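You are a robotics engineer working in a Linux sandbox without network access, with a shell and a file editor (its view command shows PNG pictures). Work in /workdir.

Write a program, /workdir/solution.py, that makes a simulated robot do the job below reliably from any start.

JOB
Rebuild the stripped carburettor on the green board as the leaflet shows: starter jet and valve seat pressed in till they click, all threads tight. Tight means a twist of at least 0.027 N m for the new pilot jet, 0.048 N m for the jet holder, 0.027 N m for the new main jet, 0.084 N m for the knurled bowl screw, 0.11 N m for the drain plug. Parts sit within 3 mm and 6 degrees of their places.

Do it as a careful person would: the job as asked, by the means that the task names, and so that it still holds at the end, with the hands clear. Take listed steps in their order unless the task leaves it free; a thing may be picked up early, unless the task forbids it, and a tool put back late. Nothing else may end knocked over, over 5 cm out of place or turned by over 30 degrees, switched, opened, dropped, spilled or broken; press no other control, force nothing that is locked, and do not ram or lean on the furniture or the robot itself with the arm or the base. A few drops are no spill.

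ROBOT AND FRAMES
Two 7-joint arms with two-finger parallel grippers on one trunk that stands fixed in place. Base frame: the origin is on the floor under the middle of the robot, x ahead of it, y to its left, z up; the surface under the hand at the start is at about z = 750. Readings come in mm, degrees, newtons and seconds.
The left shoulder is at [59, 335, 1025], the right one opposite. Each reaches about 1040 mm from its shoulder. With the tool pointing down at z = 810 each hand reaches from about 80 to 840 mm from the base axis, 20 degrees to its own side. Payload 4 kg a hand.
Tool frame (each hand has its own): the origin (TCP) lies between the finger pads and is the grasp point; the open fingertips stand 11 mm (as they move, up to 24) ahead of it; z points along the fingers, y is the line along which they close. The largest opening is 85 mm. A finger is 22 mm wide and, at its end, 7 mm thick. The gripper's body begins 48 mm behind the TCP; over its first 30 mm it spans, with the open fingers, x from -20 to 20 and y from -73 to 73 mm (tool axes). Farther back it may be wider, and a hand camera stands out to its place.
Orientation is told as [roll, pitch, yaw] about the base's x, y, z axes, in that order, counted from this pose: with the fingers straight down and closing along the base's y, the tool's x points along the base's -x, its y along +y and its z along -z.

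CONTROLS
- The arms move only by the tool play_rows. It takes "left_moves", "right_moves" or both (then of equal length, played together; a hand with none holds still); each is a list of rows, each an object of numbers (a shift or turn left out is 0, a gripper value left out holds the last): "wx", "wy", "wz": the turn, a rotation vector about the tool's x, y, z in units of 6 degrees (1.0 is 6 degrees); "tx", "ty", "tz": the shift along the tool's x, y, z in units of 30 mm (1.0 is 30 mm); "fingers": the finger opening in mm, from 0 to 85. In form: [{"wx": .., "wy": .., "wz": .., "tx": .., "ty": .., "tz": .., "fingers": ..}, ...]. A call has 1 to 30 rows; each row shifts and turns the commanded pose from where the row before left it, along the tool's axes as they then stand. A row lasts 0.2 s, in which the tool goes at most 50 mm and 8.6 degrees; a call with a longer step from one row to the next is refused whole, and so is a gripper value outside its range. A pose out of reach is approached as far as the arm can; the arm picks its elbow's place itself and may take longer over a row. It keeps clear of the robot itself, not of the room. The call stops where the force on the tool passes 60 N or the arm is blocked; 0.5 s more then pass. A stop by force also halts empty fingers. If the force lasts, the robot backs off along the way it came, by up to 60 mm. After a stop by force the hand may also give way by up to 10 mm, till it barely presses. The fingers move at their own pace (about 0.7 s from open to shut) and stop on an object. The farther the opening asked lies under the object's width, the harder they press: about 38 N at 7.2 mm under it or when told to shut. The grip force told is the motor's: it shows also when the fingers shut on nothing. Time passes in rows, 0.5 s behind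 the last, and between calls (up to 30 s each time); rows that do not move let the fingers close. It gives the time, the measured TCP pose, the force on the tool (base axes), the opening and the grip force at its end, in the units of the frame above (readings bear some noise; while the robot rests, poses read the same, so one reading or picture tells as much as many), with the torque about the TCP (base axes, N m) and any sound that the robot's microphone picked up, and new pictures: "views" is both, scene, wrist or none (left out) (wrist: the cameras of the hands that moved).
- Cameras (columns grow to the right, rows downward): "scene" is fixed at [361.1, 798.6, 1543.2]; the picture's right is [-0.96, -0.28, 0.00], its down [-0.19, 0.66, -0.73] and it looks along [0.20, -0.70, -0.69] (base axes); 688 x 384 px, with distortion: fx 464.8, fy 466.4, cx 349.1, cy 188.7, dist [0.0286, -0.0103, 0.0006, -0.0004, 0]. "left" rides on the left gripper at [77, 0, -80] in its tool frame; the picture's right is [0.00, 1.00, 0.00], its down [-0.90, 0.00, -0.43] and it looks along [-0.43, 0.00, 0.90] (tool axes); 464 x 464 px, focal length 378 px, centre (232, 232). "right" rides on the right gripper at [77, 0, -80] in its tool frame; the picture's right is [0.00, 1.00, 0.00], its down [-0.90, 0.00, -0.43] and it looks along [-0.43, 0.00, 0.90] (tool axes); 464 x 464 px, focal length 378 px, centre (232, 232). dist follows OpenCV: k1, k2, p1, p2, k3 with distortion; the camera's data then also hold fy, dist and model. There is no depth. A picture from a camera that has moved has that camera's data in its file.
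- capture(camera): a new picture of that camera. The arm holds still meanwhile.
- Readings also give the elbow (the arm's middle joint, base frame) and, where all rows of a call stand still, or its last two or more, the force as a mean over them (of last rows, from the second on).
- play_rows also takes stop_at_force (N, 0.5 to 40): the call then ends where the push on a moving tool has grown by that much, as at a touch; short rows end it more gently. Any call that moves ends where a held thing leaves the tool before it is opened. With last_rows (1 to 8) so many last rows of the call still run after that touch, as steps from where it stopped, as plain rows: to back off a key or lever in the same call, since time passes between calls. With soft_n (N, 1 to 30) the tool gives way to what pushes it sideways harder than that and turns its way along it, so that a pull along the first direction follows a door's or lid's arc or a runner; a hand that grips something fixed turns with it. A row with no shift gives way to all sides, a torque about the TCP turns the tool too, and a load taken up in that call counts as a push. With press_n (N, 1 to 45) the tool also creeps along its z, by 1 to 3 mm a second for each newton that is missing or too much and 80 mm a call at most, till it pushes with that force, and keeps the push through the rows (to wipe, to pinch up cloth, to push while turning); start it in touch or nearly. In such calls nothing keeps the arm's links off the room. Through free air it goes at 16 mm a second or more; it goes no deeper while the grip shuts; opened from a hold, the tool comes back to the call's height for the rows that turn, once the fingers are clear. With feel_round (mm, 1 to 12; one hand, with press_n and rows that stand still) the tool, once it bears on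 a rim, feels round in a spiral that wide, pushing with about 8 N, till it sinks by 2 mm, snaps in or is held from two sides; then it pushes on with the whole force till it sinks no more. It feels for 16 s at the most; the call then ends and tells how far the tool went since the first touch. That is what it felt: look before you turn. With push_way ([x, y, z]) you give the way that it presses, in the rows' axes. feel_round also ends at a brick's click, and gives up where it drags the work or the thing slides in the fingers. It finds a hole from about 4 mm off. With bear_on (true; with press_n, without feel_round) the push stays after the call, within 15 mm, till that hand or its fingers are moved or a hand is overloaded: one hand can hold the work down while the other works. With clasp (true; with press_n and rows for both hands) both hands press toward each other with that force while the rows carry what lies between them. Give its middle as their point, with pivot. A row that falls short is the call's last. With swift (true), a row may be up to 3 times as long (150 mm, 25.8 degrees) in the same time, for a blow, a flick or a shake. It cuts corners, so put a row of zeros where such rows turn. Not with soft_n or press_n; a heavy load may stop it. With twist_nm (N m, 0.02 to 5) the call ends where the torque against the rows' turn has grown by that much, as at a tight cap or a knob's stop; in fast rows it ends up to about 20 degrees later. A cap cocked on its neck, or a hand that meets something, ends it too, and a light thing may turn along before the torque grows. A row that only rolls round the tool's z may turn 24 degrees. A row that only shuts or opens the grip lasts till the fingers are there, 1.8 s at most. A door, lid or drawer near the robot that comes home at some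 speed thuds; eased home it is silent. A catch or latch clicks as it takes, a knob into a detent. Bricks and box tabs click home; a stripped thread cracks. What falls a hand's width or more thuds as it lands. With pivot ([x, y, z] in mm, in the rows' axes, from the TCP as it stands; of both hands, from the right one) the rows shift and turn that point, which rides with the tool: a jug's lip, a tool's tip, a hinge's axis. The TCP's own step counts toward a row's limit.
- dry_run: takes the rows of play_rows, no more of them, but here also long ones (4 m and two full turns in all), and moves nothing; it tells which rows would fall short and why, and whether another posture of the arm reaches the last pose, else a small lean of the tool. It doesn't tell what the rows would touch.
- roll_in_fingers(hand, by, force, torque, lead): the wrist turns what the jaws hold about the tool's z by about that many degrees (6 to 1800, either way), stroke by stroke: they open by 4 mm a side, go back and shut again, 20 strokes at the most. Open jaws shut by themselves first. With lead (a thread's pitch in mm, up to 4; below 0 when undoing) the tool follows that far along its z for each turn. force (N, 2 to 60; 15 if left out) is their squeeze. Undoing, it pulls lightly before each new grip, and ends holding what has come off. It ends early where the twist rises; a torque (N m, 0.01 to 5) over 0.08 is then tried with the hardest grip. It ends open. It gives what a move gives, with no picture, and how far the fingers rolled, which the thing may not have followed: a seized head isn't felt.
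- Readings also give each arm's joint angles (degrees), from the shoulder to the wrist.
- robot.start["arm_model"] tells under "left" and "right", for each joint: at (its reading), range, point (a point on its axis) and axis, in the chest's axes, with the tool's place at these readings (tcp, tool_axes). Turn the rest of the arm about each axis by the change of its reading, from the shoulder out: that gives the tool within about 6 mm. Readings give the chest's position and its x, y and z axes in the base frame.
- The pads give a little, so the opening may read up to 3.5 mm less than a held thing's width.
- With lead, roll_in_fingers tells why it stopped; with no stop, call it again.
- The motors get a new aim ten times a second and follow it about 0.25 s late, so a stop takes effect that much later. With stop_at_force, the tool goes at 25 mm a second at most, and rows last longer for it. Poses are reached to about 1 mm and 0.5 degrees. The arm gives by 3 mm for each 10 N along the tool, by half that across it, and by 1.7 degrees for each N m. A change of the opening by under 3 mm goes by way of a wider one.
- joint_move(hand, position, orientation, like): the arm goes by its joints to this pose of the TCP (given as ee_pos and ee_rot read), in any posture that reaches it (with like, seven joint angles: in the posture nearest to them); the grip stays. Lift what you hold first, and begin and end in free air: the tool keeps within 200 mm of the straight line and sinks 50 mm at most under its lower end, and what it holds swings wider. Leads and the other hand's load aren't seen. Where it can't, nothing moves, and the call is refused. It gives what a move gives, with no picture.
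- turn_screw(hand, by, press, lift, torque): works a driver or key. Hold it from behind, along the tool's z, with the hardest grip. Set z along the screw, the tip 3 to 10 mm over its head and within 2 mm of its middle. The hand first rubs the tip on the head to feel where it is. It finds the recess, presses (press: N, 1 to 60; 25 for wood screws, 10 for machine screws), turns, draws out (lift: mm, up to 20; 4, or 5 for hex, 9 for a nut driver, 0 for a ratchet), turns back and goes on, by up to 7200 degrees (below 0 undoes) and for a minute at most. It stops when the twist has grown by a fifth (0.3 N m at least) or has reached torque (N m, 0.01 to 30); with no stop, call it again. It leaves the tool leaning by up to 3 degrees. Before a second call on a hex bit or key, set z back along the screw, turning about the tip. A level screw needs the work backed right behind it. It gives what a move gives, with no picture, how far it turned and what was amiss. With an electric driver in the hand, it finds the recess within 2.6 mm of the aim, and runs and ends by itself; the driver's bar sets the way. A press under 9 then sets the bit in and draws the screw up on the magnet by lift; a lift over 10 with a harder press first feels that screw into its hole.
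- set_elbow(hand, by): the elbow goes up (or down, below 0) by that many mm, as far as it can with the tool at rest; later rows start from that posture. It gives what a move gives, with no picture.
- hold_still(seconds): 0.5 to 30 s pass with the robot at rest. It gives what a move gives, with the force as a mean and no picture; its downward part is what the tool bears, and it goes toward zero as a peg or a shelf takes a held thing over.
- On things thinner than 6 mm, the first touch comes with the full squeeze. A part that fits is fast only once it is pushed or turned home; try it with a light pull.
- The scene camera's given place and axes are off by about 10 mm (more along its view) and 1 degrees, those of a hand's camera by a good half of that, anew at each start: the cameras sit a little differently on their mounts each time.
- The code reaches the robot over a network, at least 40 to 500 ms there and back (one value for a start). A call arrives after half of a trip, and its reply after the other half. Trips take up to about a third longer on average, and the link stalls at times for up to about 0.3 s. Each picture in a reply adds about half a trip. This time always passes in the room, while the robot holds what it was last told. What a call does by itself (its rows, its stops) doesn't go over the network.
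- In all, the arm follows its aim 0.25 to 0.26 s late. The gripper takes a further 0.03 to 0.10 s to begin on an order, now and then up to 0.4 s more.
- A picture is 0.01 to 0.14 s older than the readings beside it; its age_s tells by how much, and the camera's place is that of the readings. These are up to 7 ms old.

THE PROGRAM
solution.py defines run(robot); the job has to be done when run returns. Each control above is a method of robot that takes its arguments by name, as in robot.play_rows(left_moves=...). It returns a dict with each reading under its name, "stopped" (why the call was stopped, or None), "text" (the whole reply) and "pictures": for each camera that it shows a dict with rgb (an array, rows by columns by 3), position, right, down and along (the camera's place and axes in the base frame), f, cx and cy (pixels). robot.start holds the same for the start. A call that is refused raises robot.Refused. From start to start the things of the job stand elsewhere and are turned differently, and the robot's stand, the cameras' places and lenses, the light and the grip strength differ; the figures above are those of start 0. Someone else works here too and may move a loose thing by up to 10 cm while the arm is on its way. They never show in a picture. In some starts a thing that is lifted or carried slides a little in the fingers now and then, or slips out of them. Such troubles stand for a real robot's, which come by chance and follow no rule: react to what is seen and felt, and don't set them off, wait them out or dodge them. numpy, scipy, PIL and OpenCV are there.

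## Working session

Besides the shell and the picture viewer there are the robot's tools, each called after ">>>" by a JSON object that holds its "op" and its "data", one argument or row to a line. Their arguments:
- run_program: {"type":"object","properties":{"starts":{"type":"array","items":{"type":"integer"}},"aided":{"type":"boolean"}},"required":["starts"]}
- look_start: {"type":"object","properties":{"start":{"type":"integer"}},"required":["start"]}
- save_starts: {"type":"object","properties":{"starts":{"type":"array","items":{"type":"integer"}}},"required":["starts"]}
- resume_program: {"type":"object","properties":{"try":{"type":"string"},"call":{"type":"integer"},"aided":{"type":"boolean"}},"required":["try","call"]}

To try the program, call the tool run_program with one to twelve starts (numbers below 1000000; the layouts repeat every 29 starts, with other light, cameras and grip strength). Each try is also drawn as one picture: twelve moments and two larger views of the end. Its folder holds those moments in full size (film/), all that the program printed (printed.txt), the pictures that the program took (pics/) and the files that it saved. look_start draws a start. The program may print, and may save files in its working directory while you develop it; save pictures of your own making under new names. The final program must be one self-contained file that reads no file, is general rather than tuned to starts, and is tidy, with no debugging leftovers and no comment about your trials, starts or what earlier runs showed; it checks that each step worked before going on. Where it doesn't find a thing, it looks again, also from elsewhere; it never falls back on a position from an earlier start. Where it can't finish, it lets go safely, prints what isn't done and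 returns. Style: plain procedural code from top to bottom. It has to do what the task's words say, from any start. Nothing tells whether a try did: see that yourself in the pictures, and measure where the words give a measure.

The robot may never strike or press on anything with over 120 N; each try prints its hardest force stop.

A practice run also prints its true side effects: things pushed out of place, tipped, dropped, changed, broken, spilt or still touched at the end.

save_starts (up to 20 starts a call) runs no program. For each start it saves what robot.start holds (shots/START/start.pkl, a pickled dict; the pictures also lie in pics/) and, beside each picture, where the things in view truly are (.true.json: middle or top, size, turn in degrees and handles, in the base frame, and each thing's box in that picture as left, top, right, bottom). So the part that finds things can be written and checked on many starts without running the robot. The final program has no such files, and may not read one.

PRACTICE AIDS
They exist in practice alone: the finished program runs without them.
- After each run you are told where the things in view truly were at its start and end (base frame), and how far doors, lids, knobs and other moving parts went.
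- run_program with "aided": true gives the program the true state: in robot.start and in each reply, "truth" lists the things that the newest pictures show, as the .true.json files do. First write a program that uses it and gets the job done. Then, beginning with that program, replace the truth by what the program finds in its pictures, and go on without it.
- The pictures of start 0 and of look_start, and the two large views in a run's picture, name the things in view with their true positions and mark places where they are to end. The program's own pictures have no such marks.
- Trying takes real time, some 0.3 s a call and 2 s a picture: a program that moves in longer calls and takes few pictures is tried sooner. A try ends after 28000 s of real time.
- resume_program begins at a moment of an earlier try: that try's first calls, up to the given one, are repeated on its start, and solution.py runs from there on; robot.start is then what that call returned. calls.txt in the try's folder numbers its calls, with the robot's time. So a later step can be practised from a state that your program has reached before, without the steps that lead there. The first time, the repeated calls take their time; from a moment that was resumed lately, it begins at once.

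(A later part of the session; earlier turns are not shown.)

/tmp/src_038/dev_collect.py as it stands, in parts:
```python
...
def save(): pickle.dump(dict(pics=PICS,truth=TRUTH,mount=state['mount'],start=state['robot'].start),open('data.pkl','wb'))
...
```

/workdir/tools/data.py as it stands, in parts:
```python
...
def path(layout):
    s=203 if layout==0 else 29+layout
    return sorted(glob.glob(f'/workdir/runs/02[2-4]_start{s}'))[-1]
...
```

View /tmp/end038_0.png

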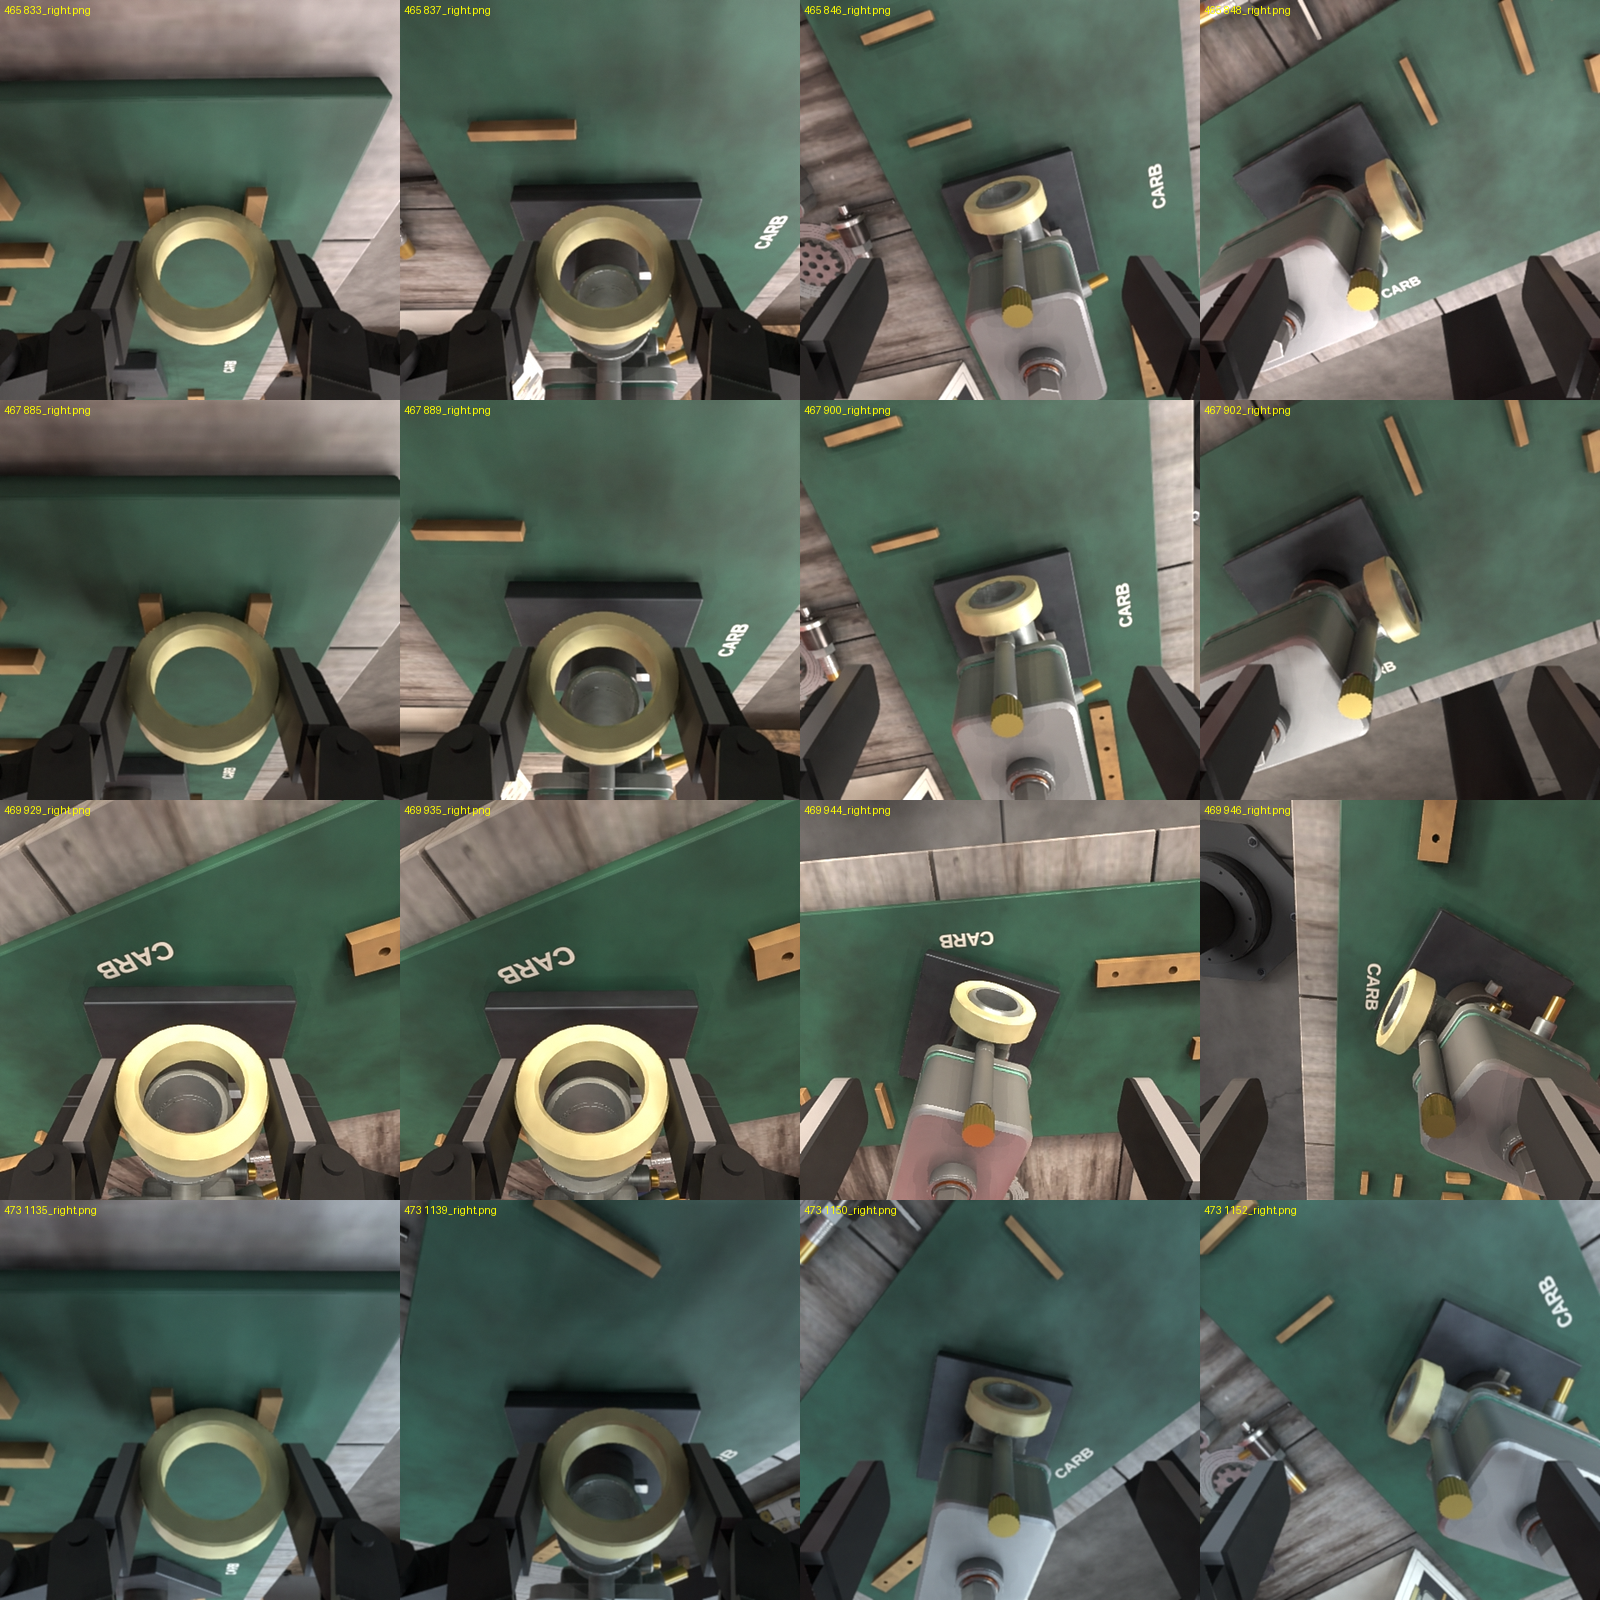

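View /tmp/end038_1.png

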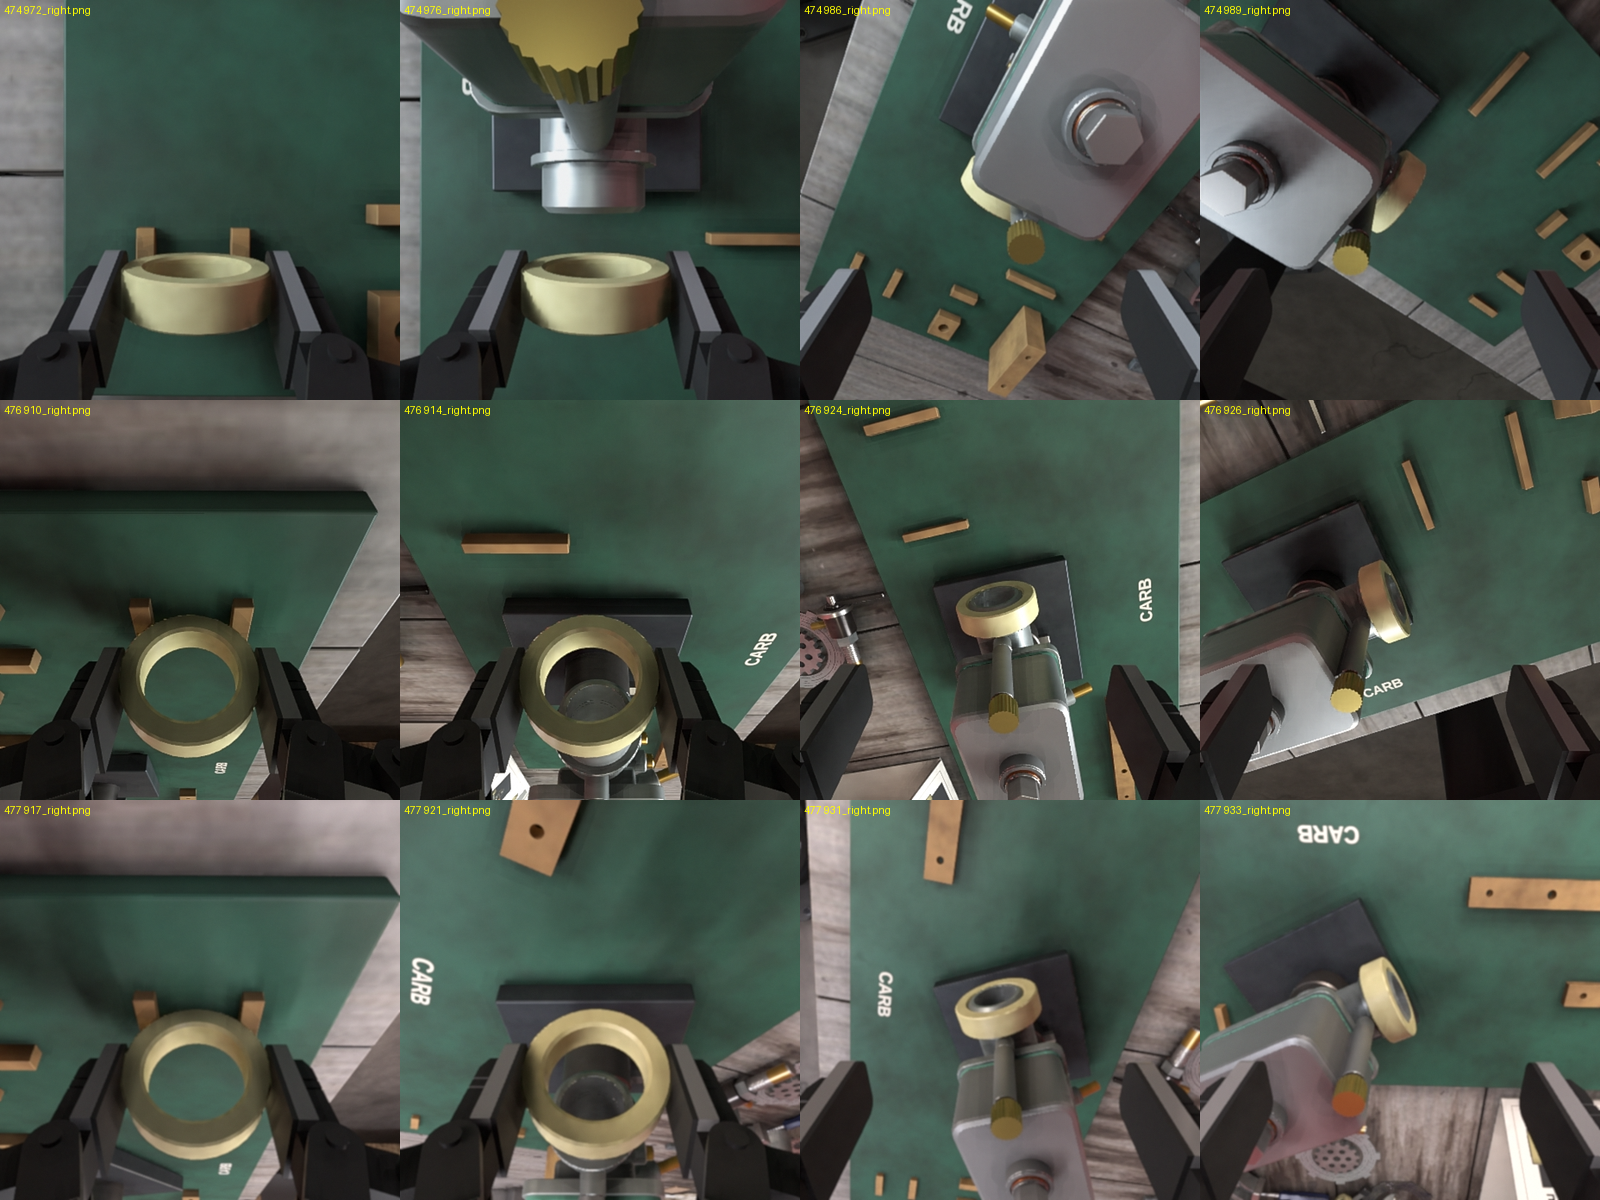

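View /tmp/end038_2.png

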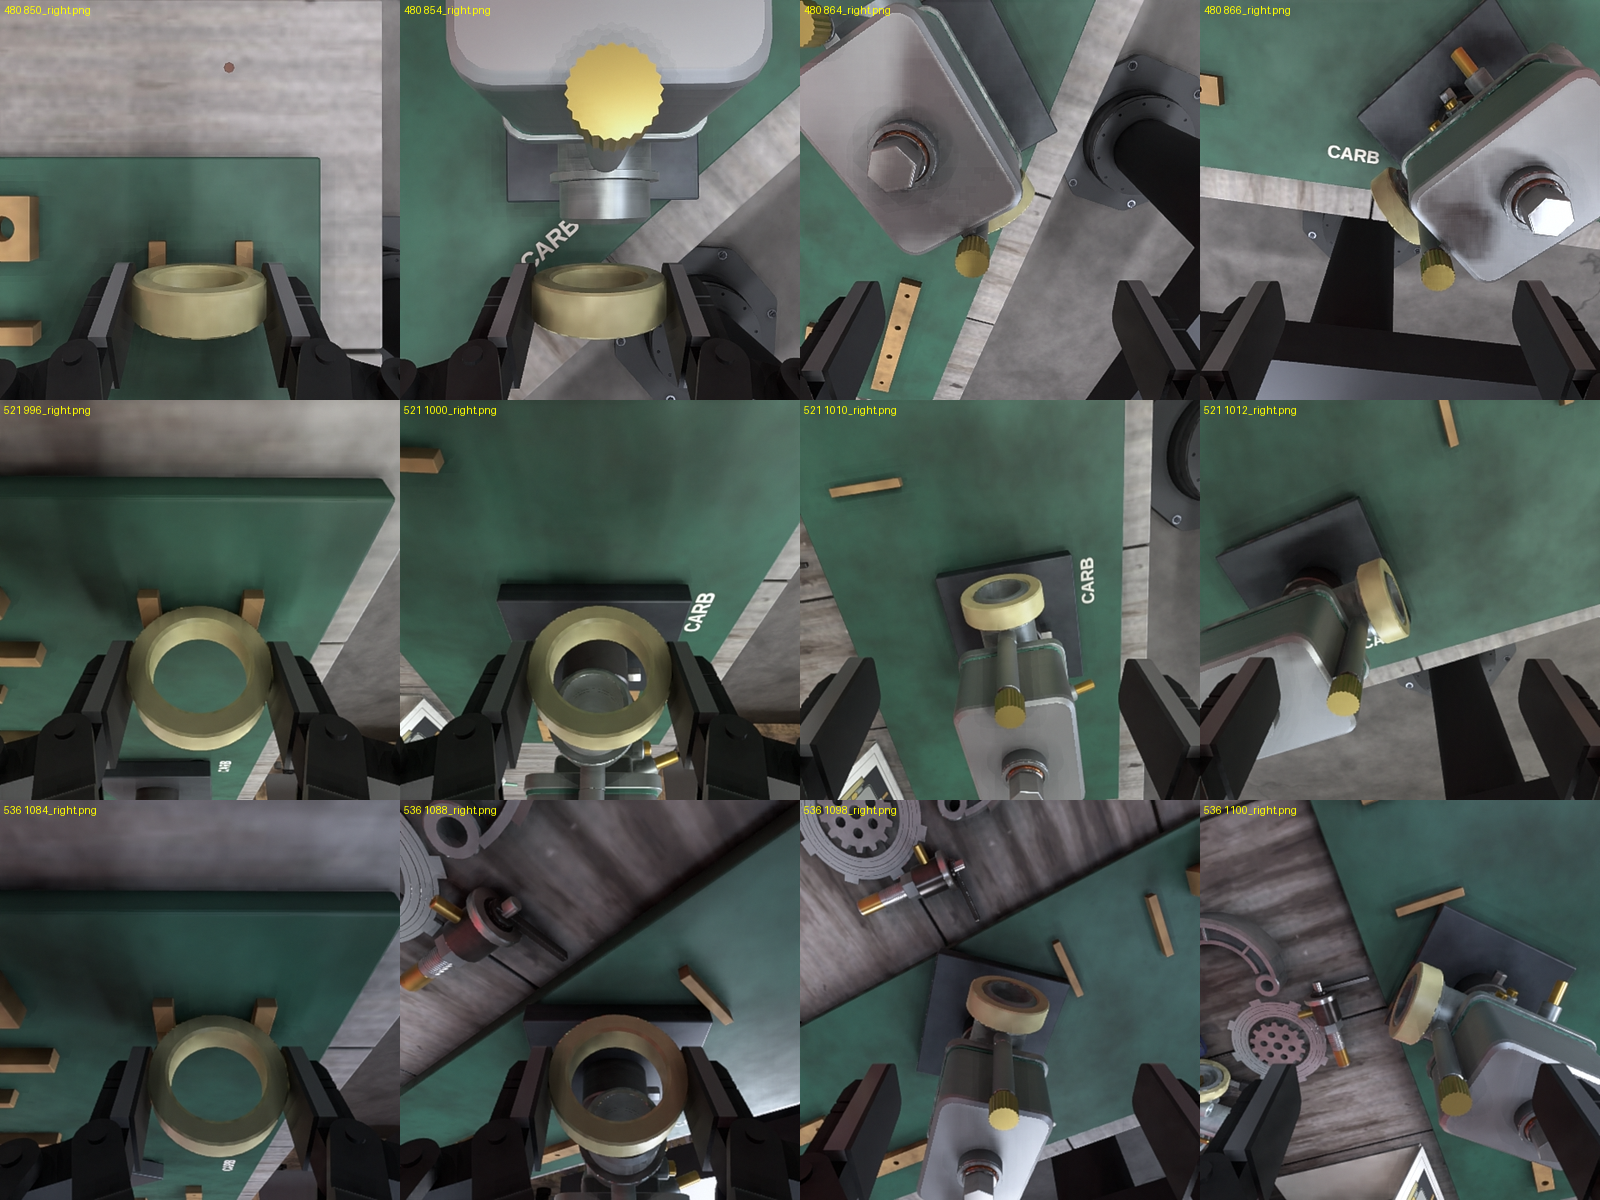

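```bash
cd /workdir; cat > /tmp/mont038b.py <<'E'
import glob,os,re
from PIL import Image, ImageDraw
starts=[477,480,521,536]
N=24
W=Image.new('RGB',(12*150,150*2*len(starts)))
for r,s in enumerate(starts):
    fs=sorted(glob.glob(f'runs/038_start{s}/pics/*.png'),key=lambda p:int(os.path.basename(p).split('_')[0]))[-N-4:-4]
    for c,f in enumerate(fs):
        im=Image.open(f).convert('RGB').resize((150,150),Image.LANCZOS)
        ImageDraw.Draw(im).text((2,2),f'{s} {os.path.basename(f)[:-4]}',fill=(255,255,0))
        W.paste(im,((c%12)*150,(2*r+c//12)*150))
W.save('/tmp/end038_b.png')
E
python3 /tmp/mont038b.py; grep -n -i -E "open\(|pickle|imwrite|\.save\(|truth|debug|TODO|trial|start [0-9]|earlier run" solution.py; sed -n 1,40p solution.py; grep -n "^def run" solution.py; tail -75 solution.py
```

```text
"""Rebuild the stripped carburettor as its leaflet shows. Lengths are in mm, angles in degrees."""
from functools import cache
from itertools import chain, compress, product

import cv2
import numpy as np
from scipy import ndimage
from scipy.spatial import ConvexHull
from scipy.spatial.transform import Rotation

HANDS = ("left", "right")
SIDE = {"left": 1.0, "right": -1.0}
X, Y, Z = np.eye(3)
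TOOL_DOWN = np.diag([-1.0, 1.0, -1.0])
CAMERA_PLACE = np.array([77.0, 0.0, -80.0])
CAMERA_AXES = np.array([[0, 1, 0], [-0.9026, 0, -0.4305], [-0.4305, 0, 0.9026]]).T
UPPER_ARM, FOREARM, WRIST_TO_TCP = 420.0, 315.0, 309.5
ARM_REACH = 724.0
BENCH_Z = 750.0
BOARD_Z = 762.0
SAFE_Z = 938.0
PATIENCE = 1200.0  # seconds after which no new attempt at a part is begun

state = {}


class Trouble(Exception):
    """A step did not work."""


# ---------------------------------------------------------------- geometry

def unit(v):
    return np.asarray(v, float) / np.linalg.norm(v)


def turn(vector):
    """The rotation matrix for a rotation vector in degrees."""
    return Rotation.from_rotvec(np.asarray(vector, float), degrees=True).as_matrix()

2047:def run(robot):
    return False


def recover(name):
    """After a trouble: free the hand, find the body again, and see whether a part that was lost has dropped into its place."""
    let_go()
    try:
        look_at_body()
    except Trouble:
        find_body()
    place = (state["body"] @ home(name))[:3, 3]
    if state["lost"] is not None and np.linalg.norm((state["lost"] - place)[:2]) < 20 and see_fitted(name)[0] > 0.45:
        state["fitted"][name], state["turned"], state["lost"] = home(name), 0.0, None


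def fit_part(name):
    """Fit the part and check it. Returns whether it is home. A first screw that went astray may have unseated the bowl."""
    troubled, begun, state["unlatched"], state["lost"] = False, state["now"]["t"], int(name in PRESSED), None
    for attempt in range(12):
        if state["now"]["t"] > begun + PATIENCE:
            break
        try:
            if troubled:
                recover(name)
            if (troubled or not state["fitted"]) and "drain plug" not in state["fitted"]:
                make_room()
            troubled = False
            if name not in state["fitted"]:
                if attempt and name == SCREWS[0] and not ("float bowl" in state["fitted"] and check_fitted("float bowl")):
                    if not fit_part("float bowl"):
                        break
                insert(fetch(name))
                state["fitted"][name], state["turned"] = home(name), 0.0
                if name in SCREWS or name not in THREADS:
                    release(state["busy"])
            firm = press_home(name) if name in PRESSED else screw_home(name) if name in THREADS else True
            if check_fitted(name) and firm:
                press_again()
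                return True
            print(f"The {name} is not home yet.")
        except Trouble as trouble:
            print(f"Trouble with the {name}: {trouble}.")
            troubled = True
    return False


def take_stock():
    """Find the board, the body and the loose parts. The racks tell where the others stand."""
    views = find_body()
    for name, pose in RACKED.items():
        remember(name, state["board"] @ pose)
    search(views, [name for name in (*SIGHTING, NEEDLE) if name not in RACKED], fixtures() + loose_solids())


def run(robot):
    begin(robot)
    to_do = list(PLACES)
    try:
        state["board"] = board_from_colour([make_view(robot.start["pictures"][hand], hand, tool(hand), opening(hand))
                                            for hand in HANDS])
        park("right")
        state["busy"] = "left"
        take_stock()
        while to_do and fit_part(to_do[0]):
            to_do.pop(0)
    except Trouble as trouble:
        print(f"Giving up: {trouble}.")
    try:
        let_go()
        if state["busy"]:
            park(state["busy"])
    except Trouble as trouble:
        print(f"The hand could not be taken aside: {trouble}.")
    to_do = [name for name in PLACES if name in to_do or name not in state["fitted"]]
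    print("Not fitted: " + ", ".join(to_do) + "." if to_do else "The carburettor is rebuilt.")
```

View /tmp/end038_b.png

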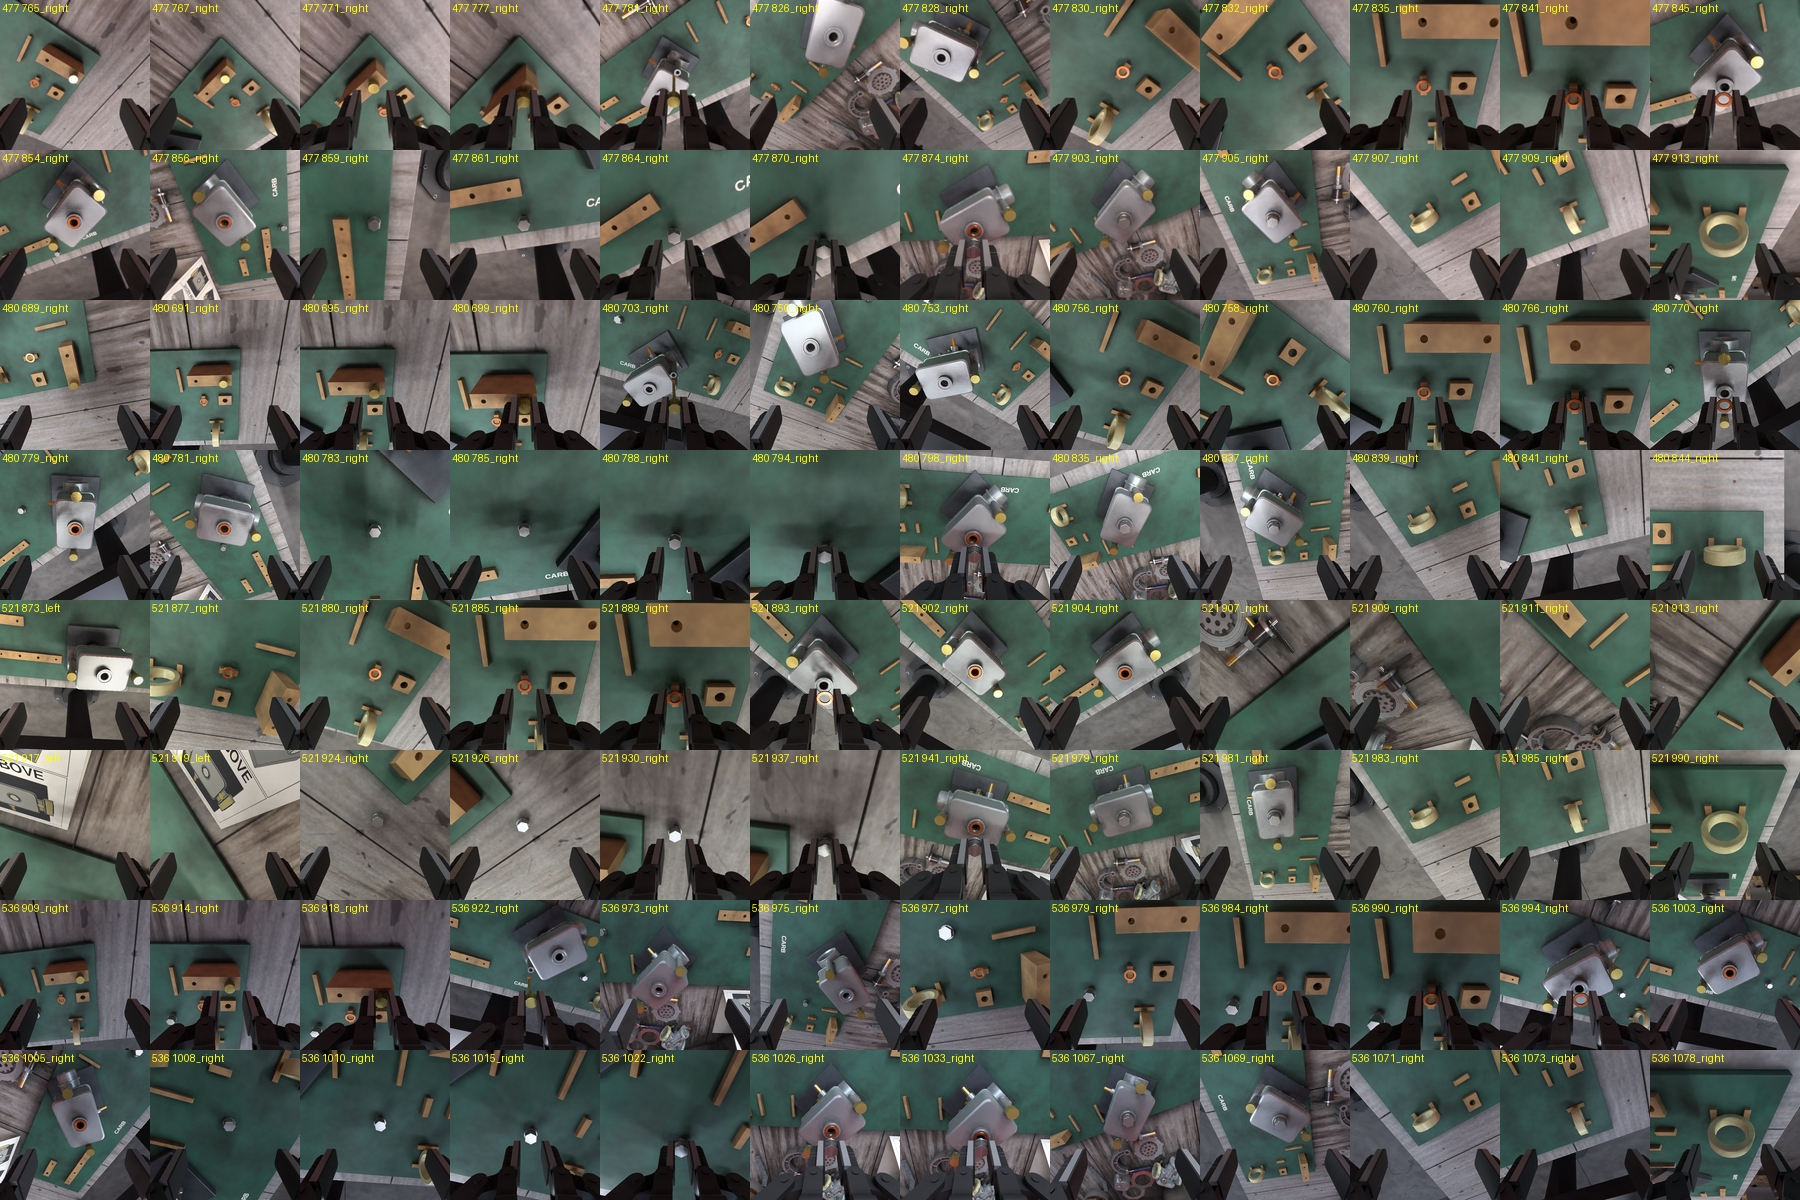

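```bash
cd /workdir; python3 - <<'E'
from PIL import Image, ImageDraw
L=[(477,903),(477,905),(480,835),(480,837),(521,979),(521,981),(536,1067),(536,1069)]
W=Image.new('RGB',(4*464,2*464))
for i,(s,n) in enumerate(L):
    im=Image.open(f'runs/038_start{s}/pics/{n}_right.png').convert('RGB')
    ImageDraw.Draw(im).text((2,2),f'{s} {n}',fill=(255,255,0))
    W.paste(im,((i//2)*464,(i%2)*464))
W.save('/tmp/end038_c.png')
E
for s in 465 467 469 473 474 476 477 480 521 536; do cmp solution.py runs/038_start$s/solution.py && echo "$s same file"; done
grep -n -i -E "left the tool|thud|crack" runs/038_start*/calls.txt | cut -c1-260 | head -20; head -3 runs/038_start474/calls.txt
```

```text
465 same file
467 same file
469 same file
473 same file
474 same file
476 same file
477 same file
480 same file
521 same file
536 same file
1 0.9 s play_rows
2 4.6 s play_rows
3 6.8 s play_rows
```

View /tmp/end038_c.png

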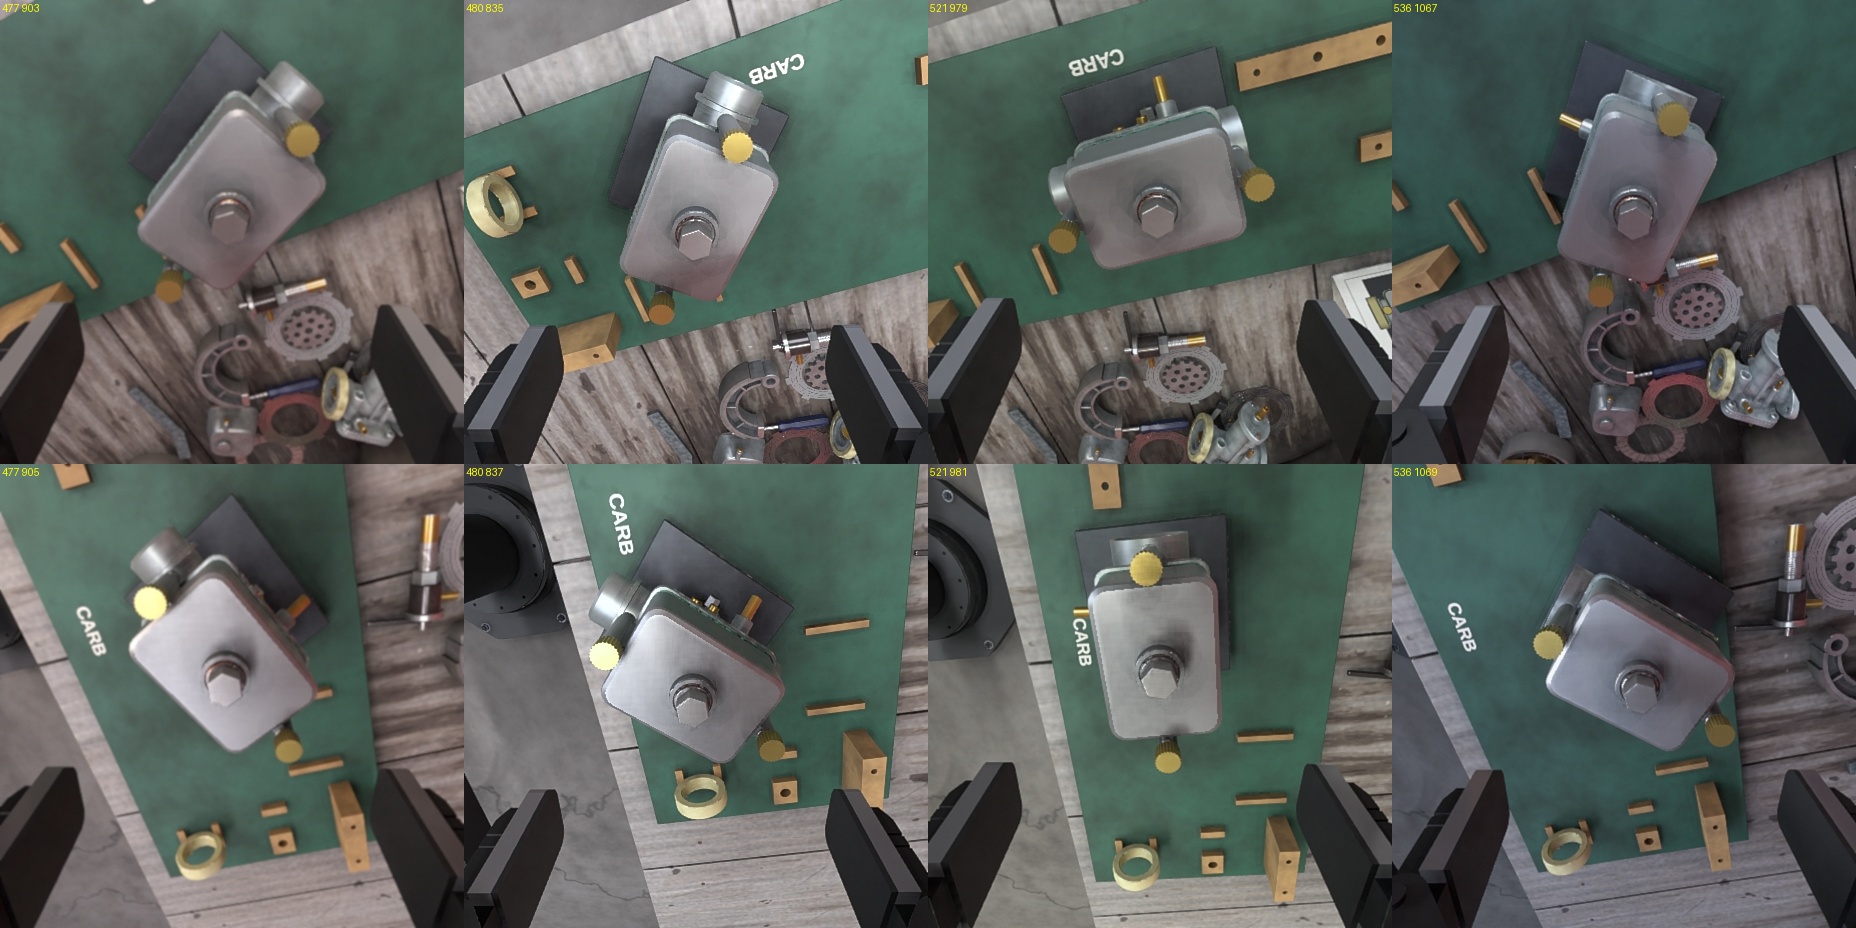

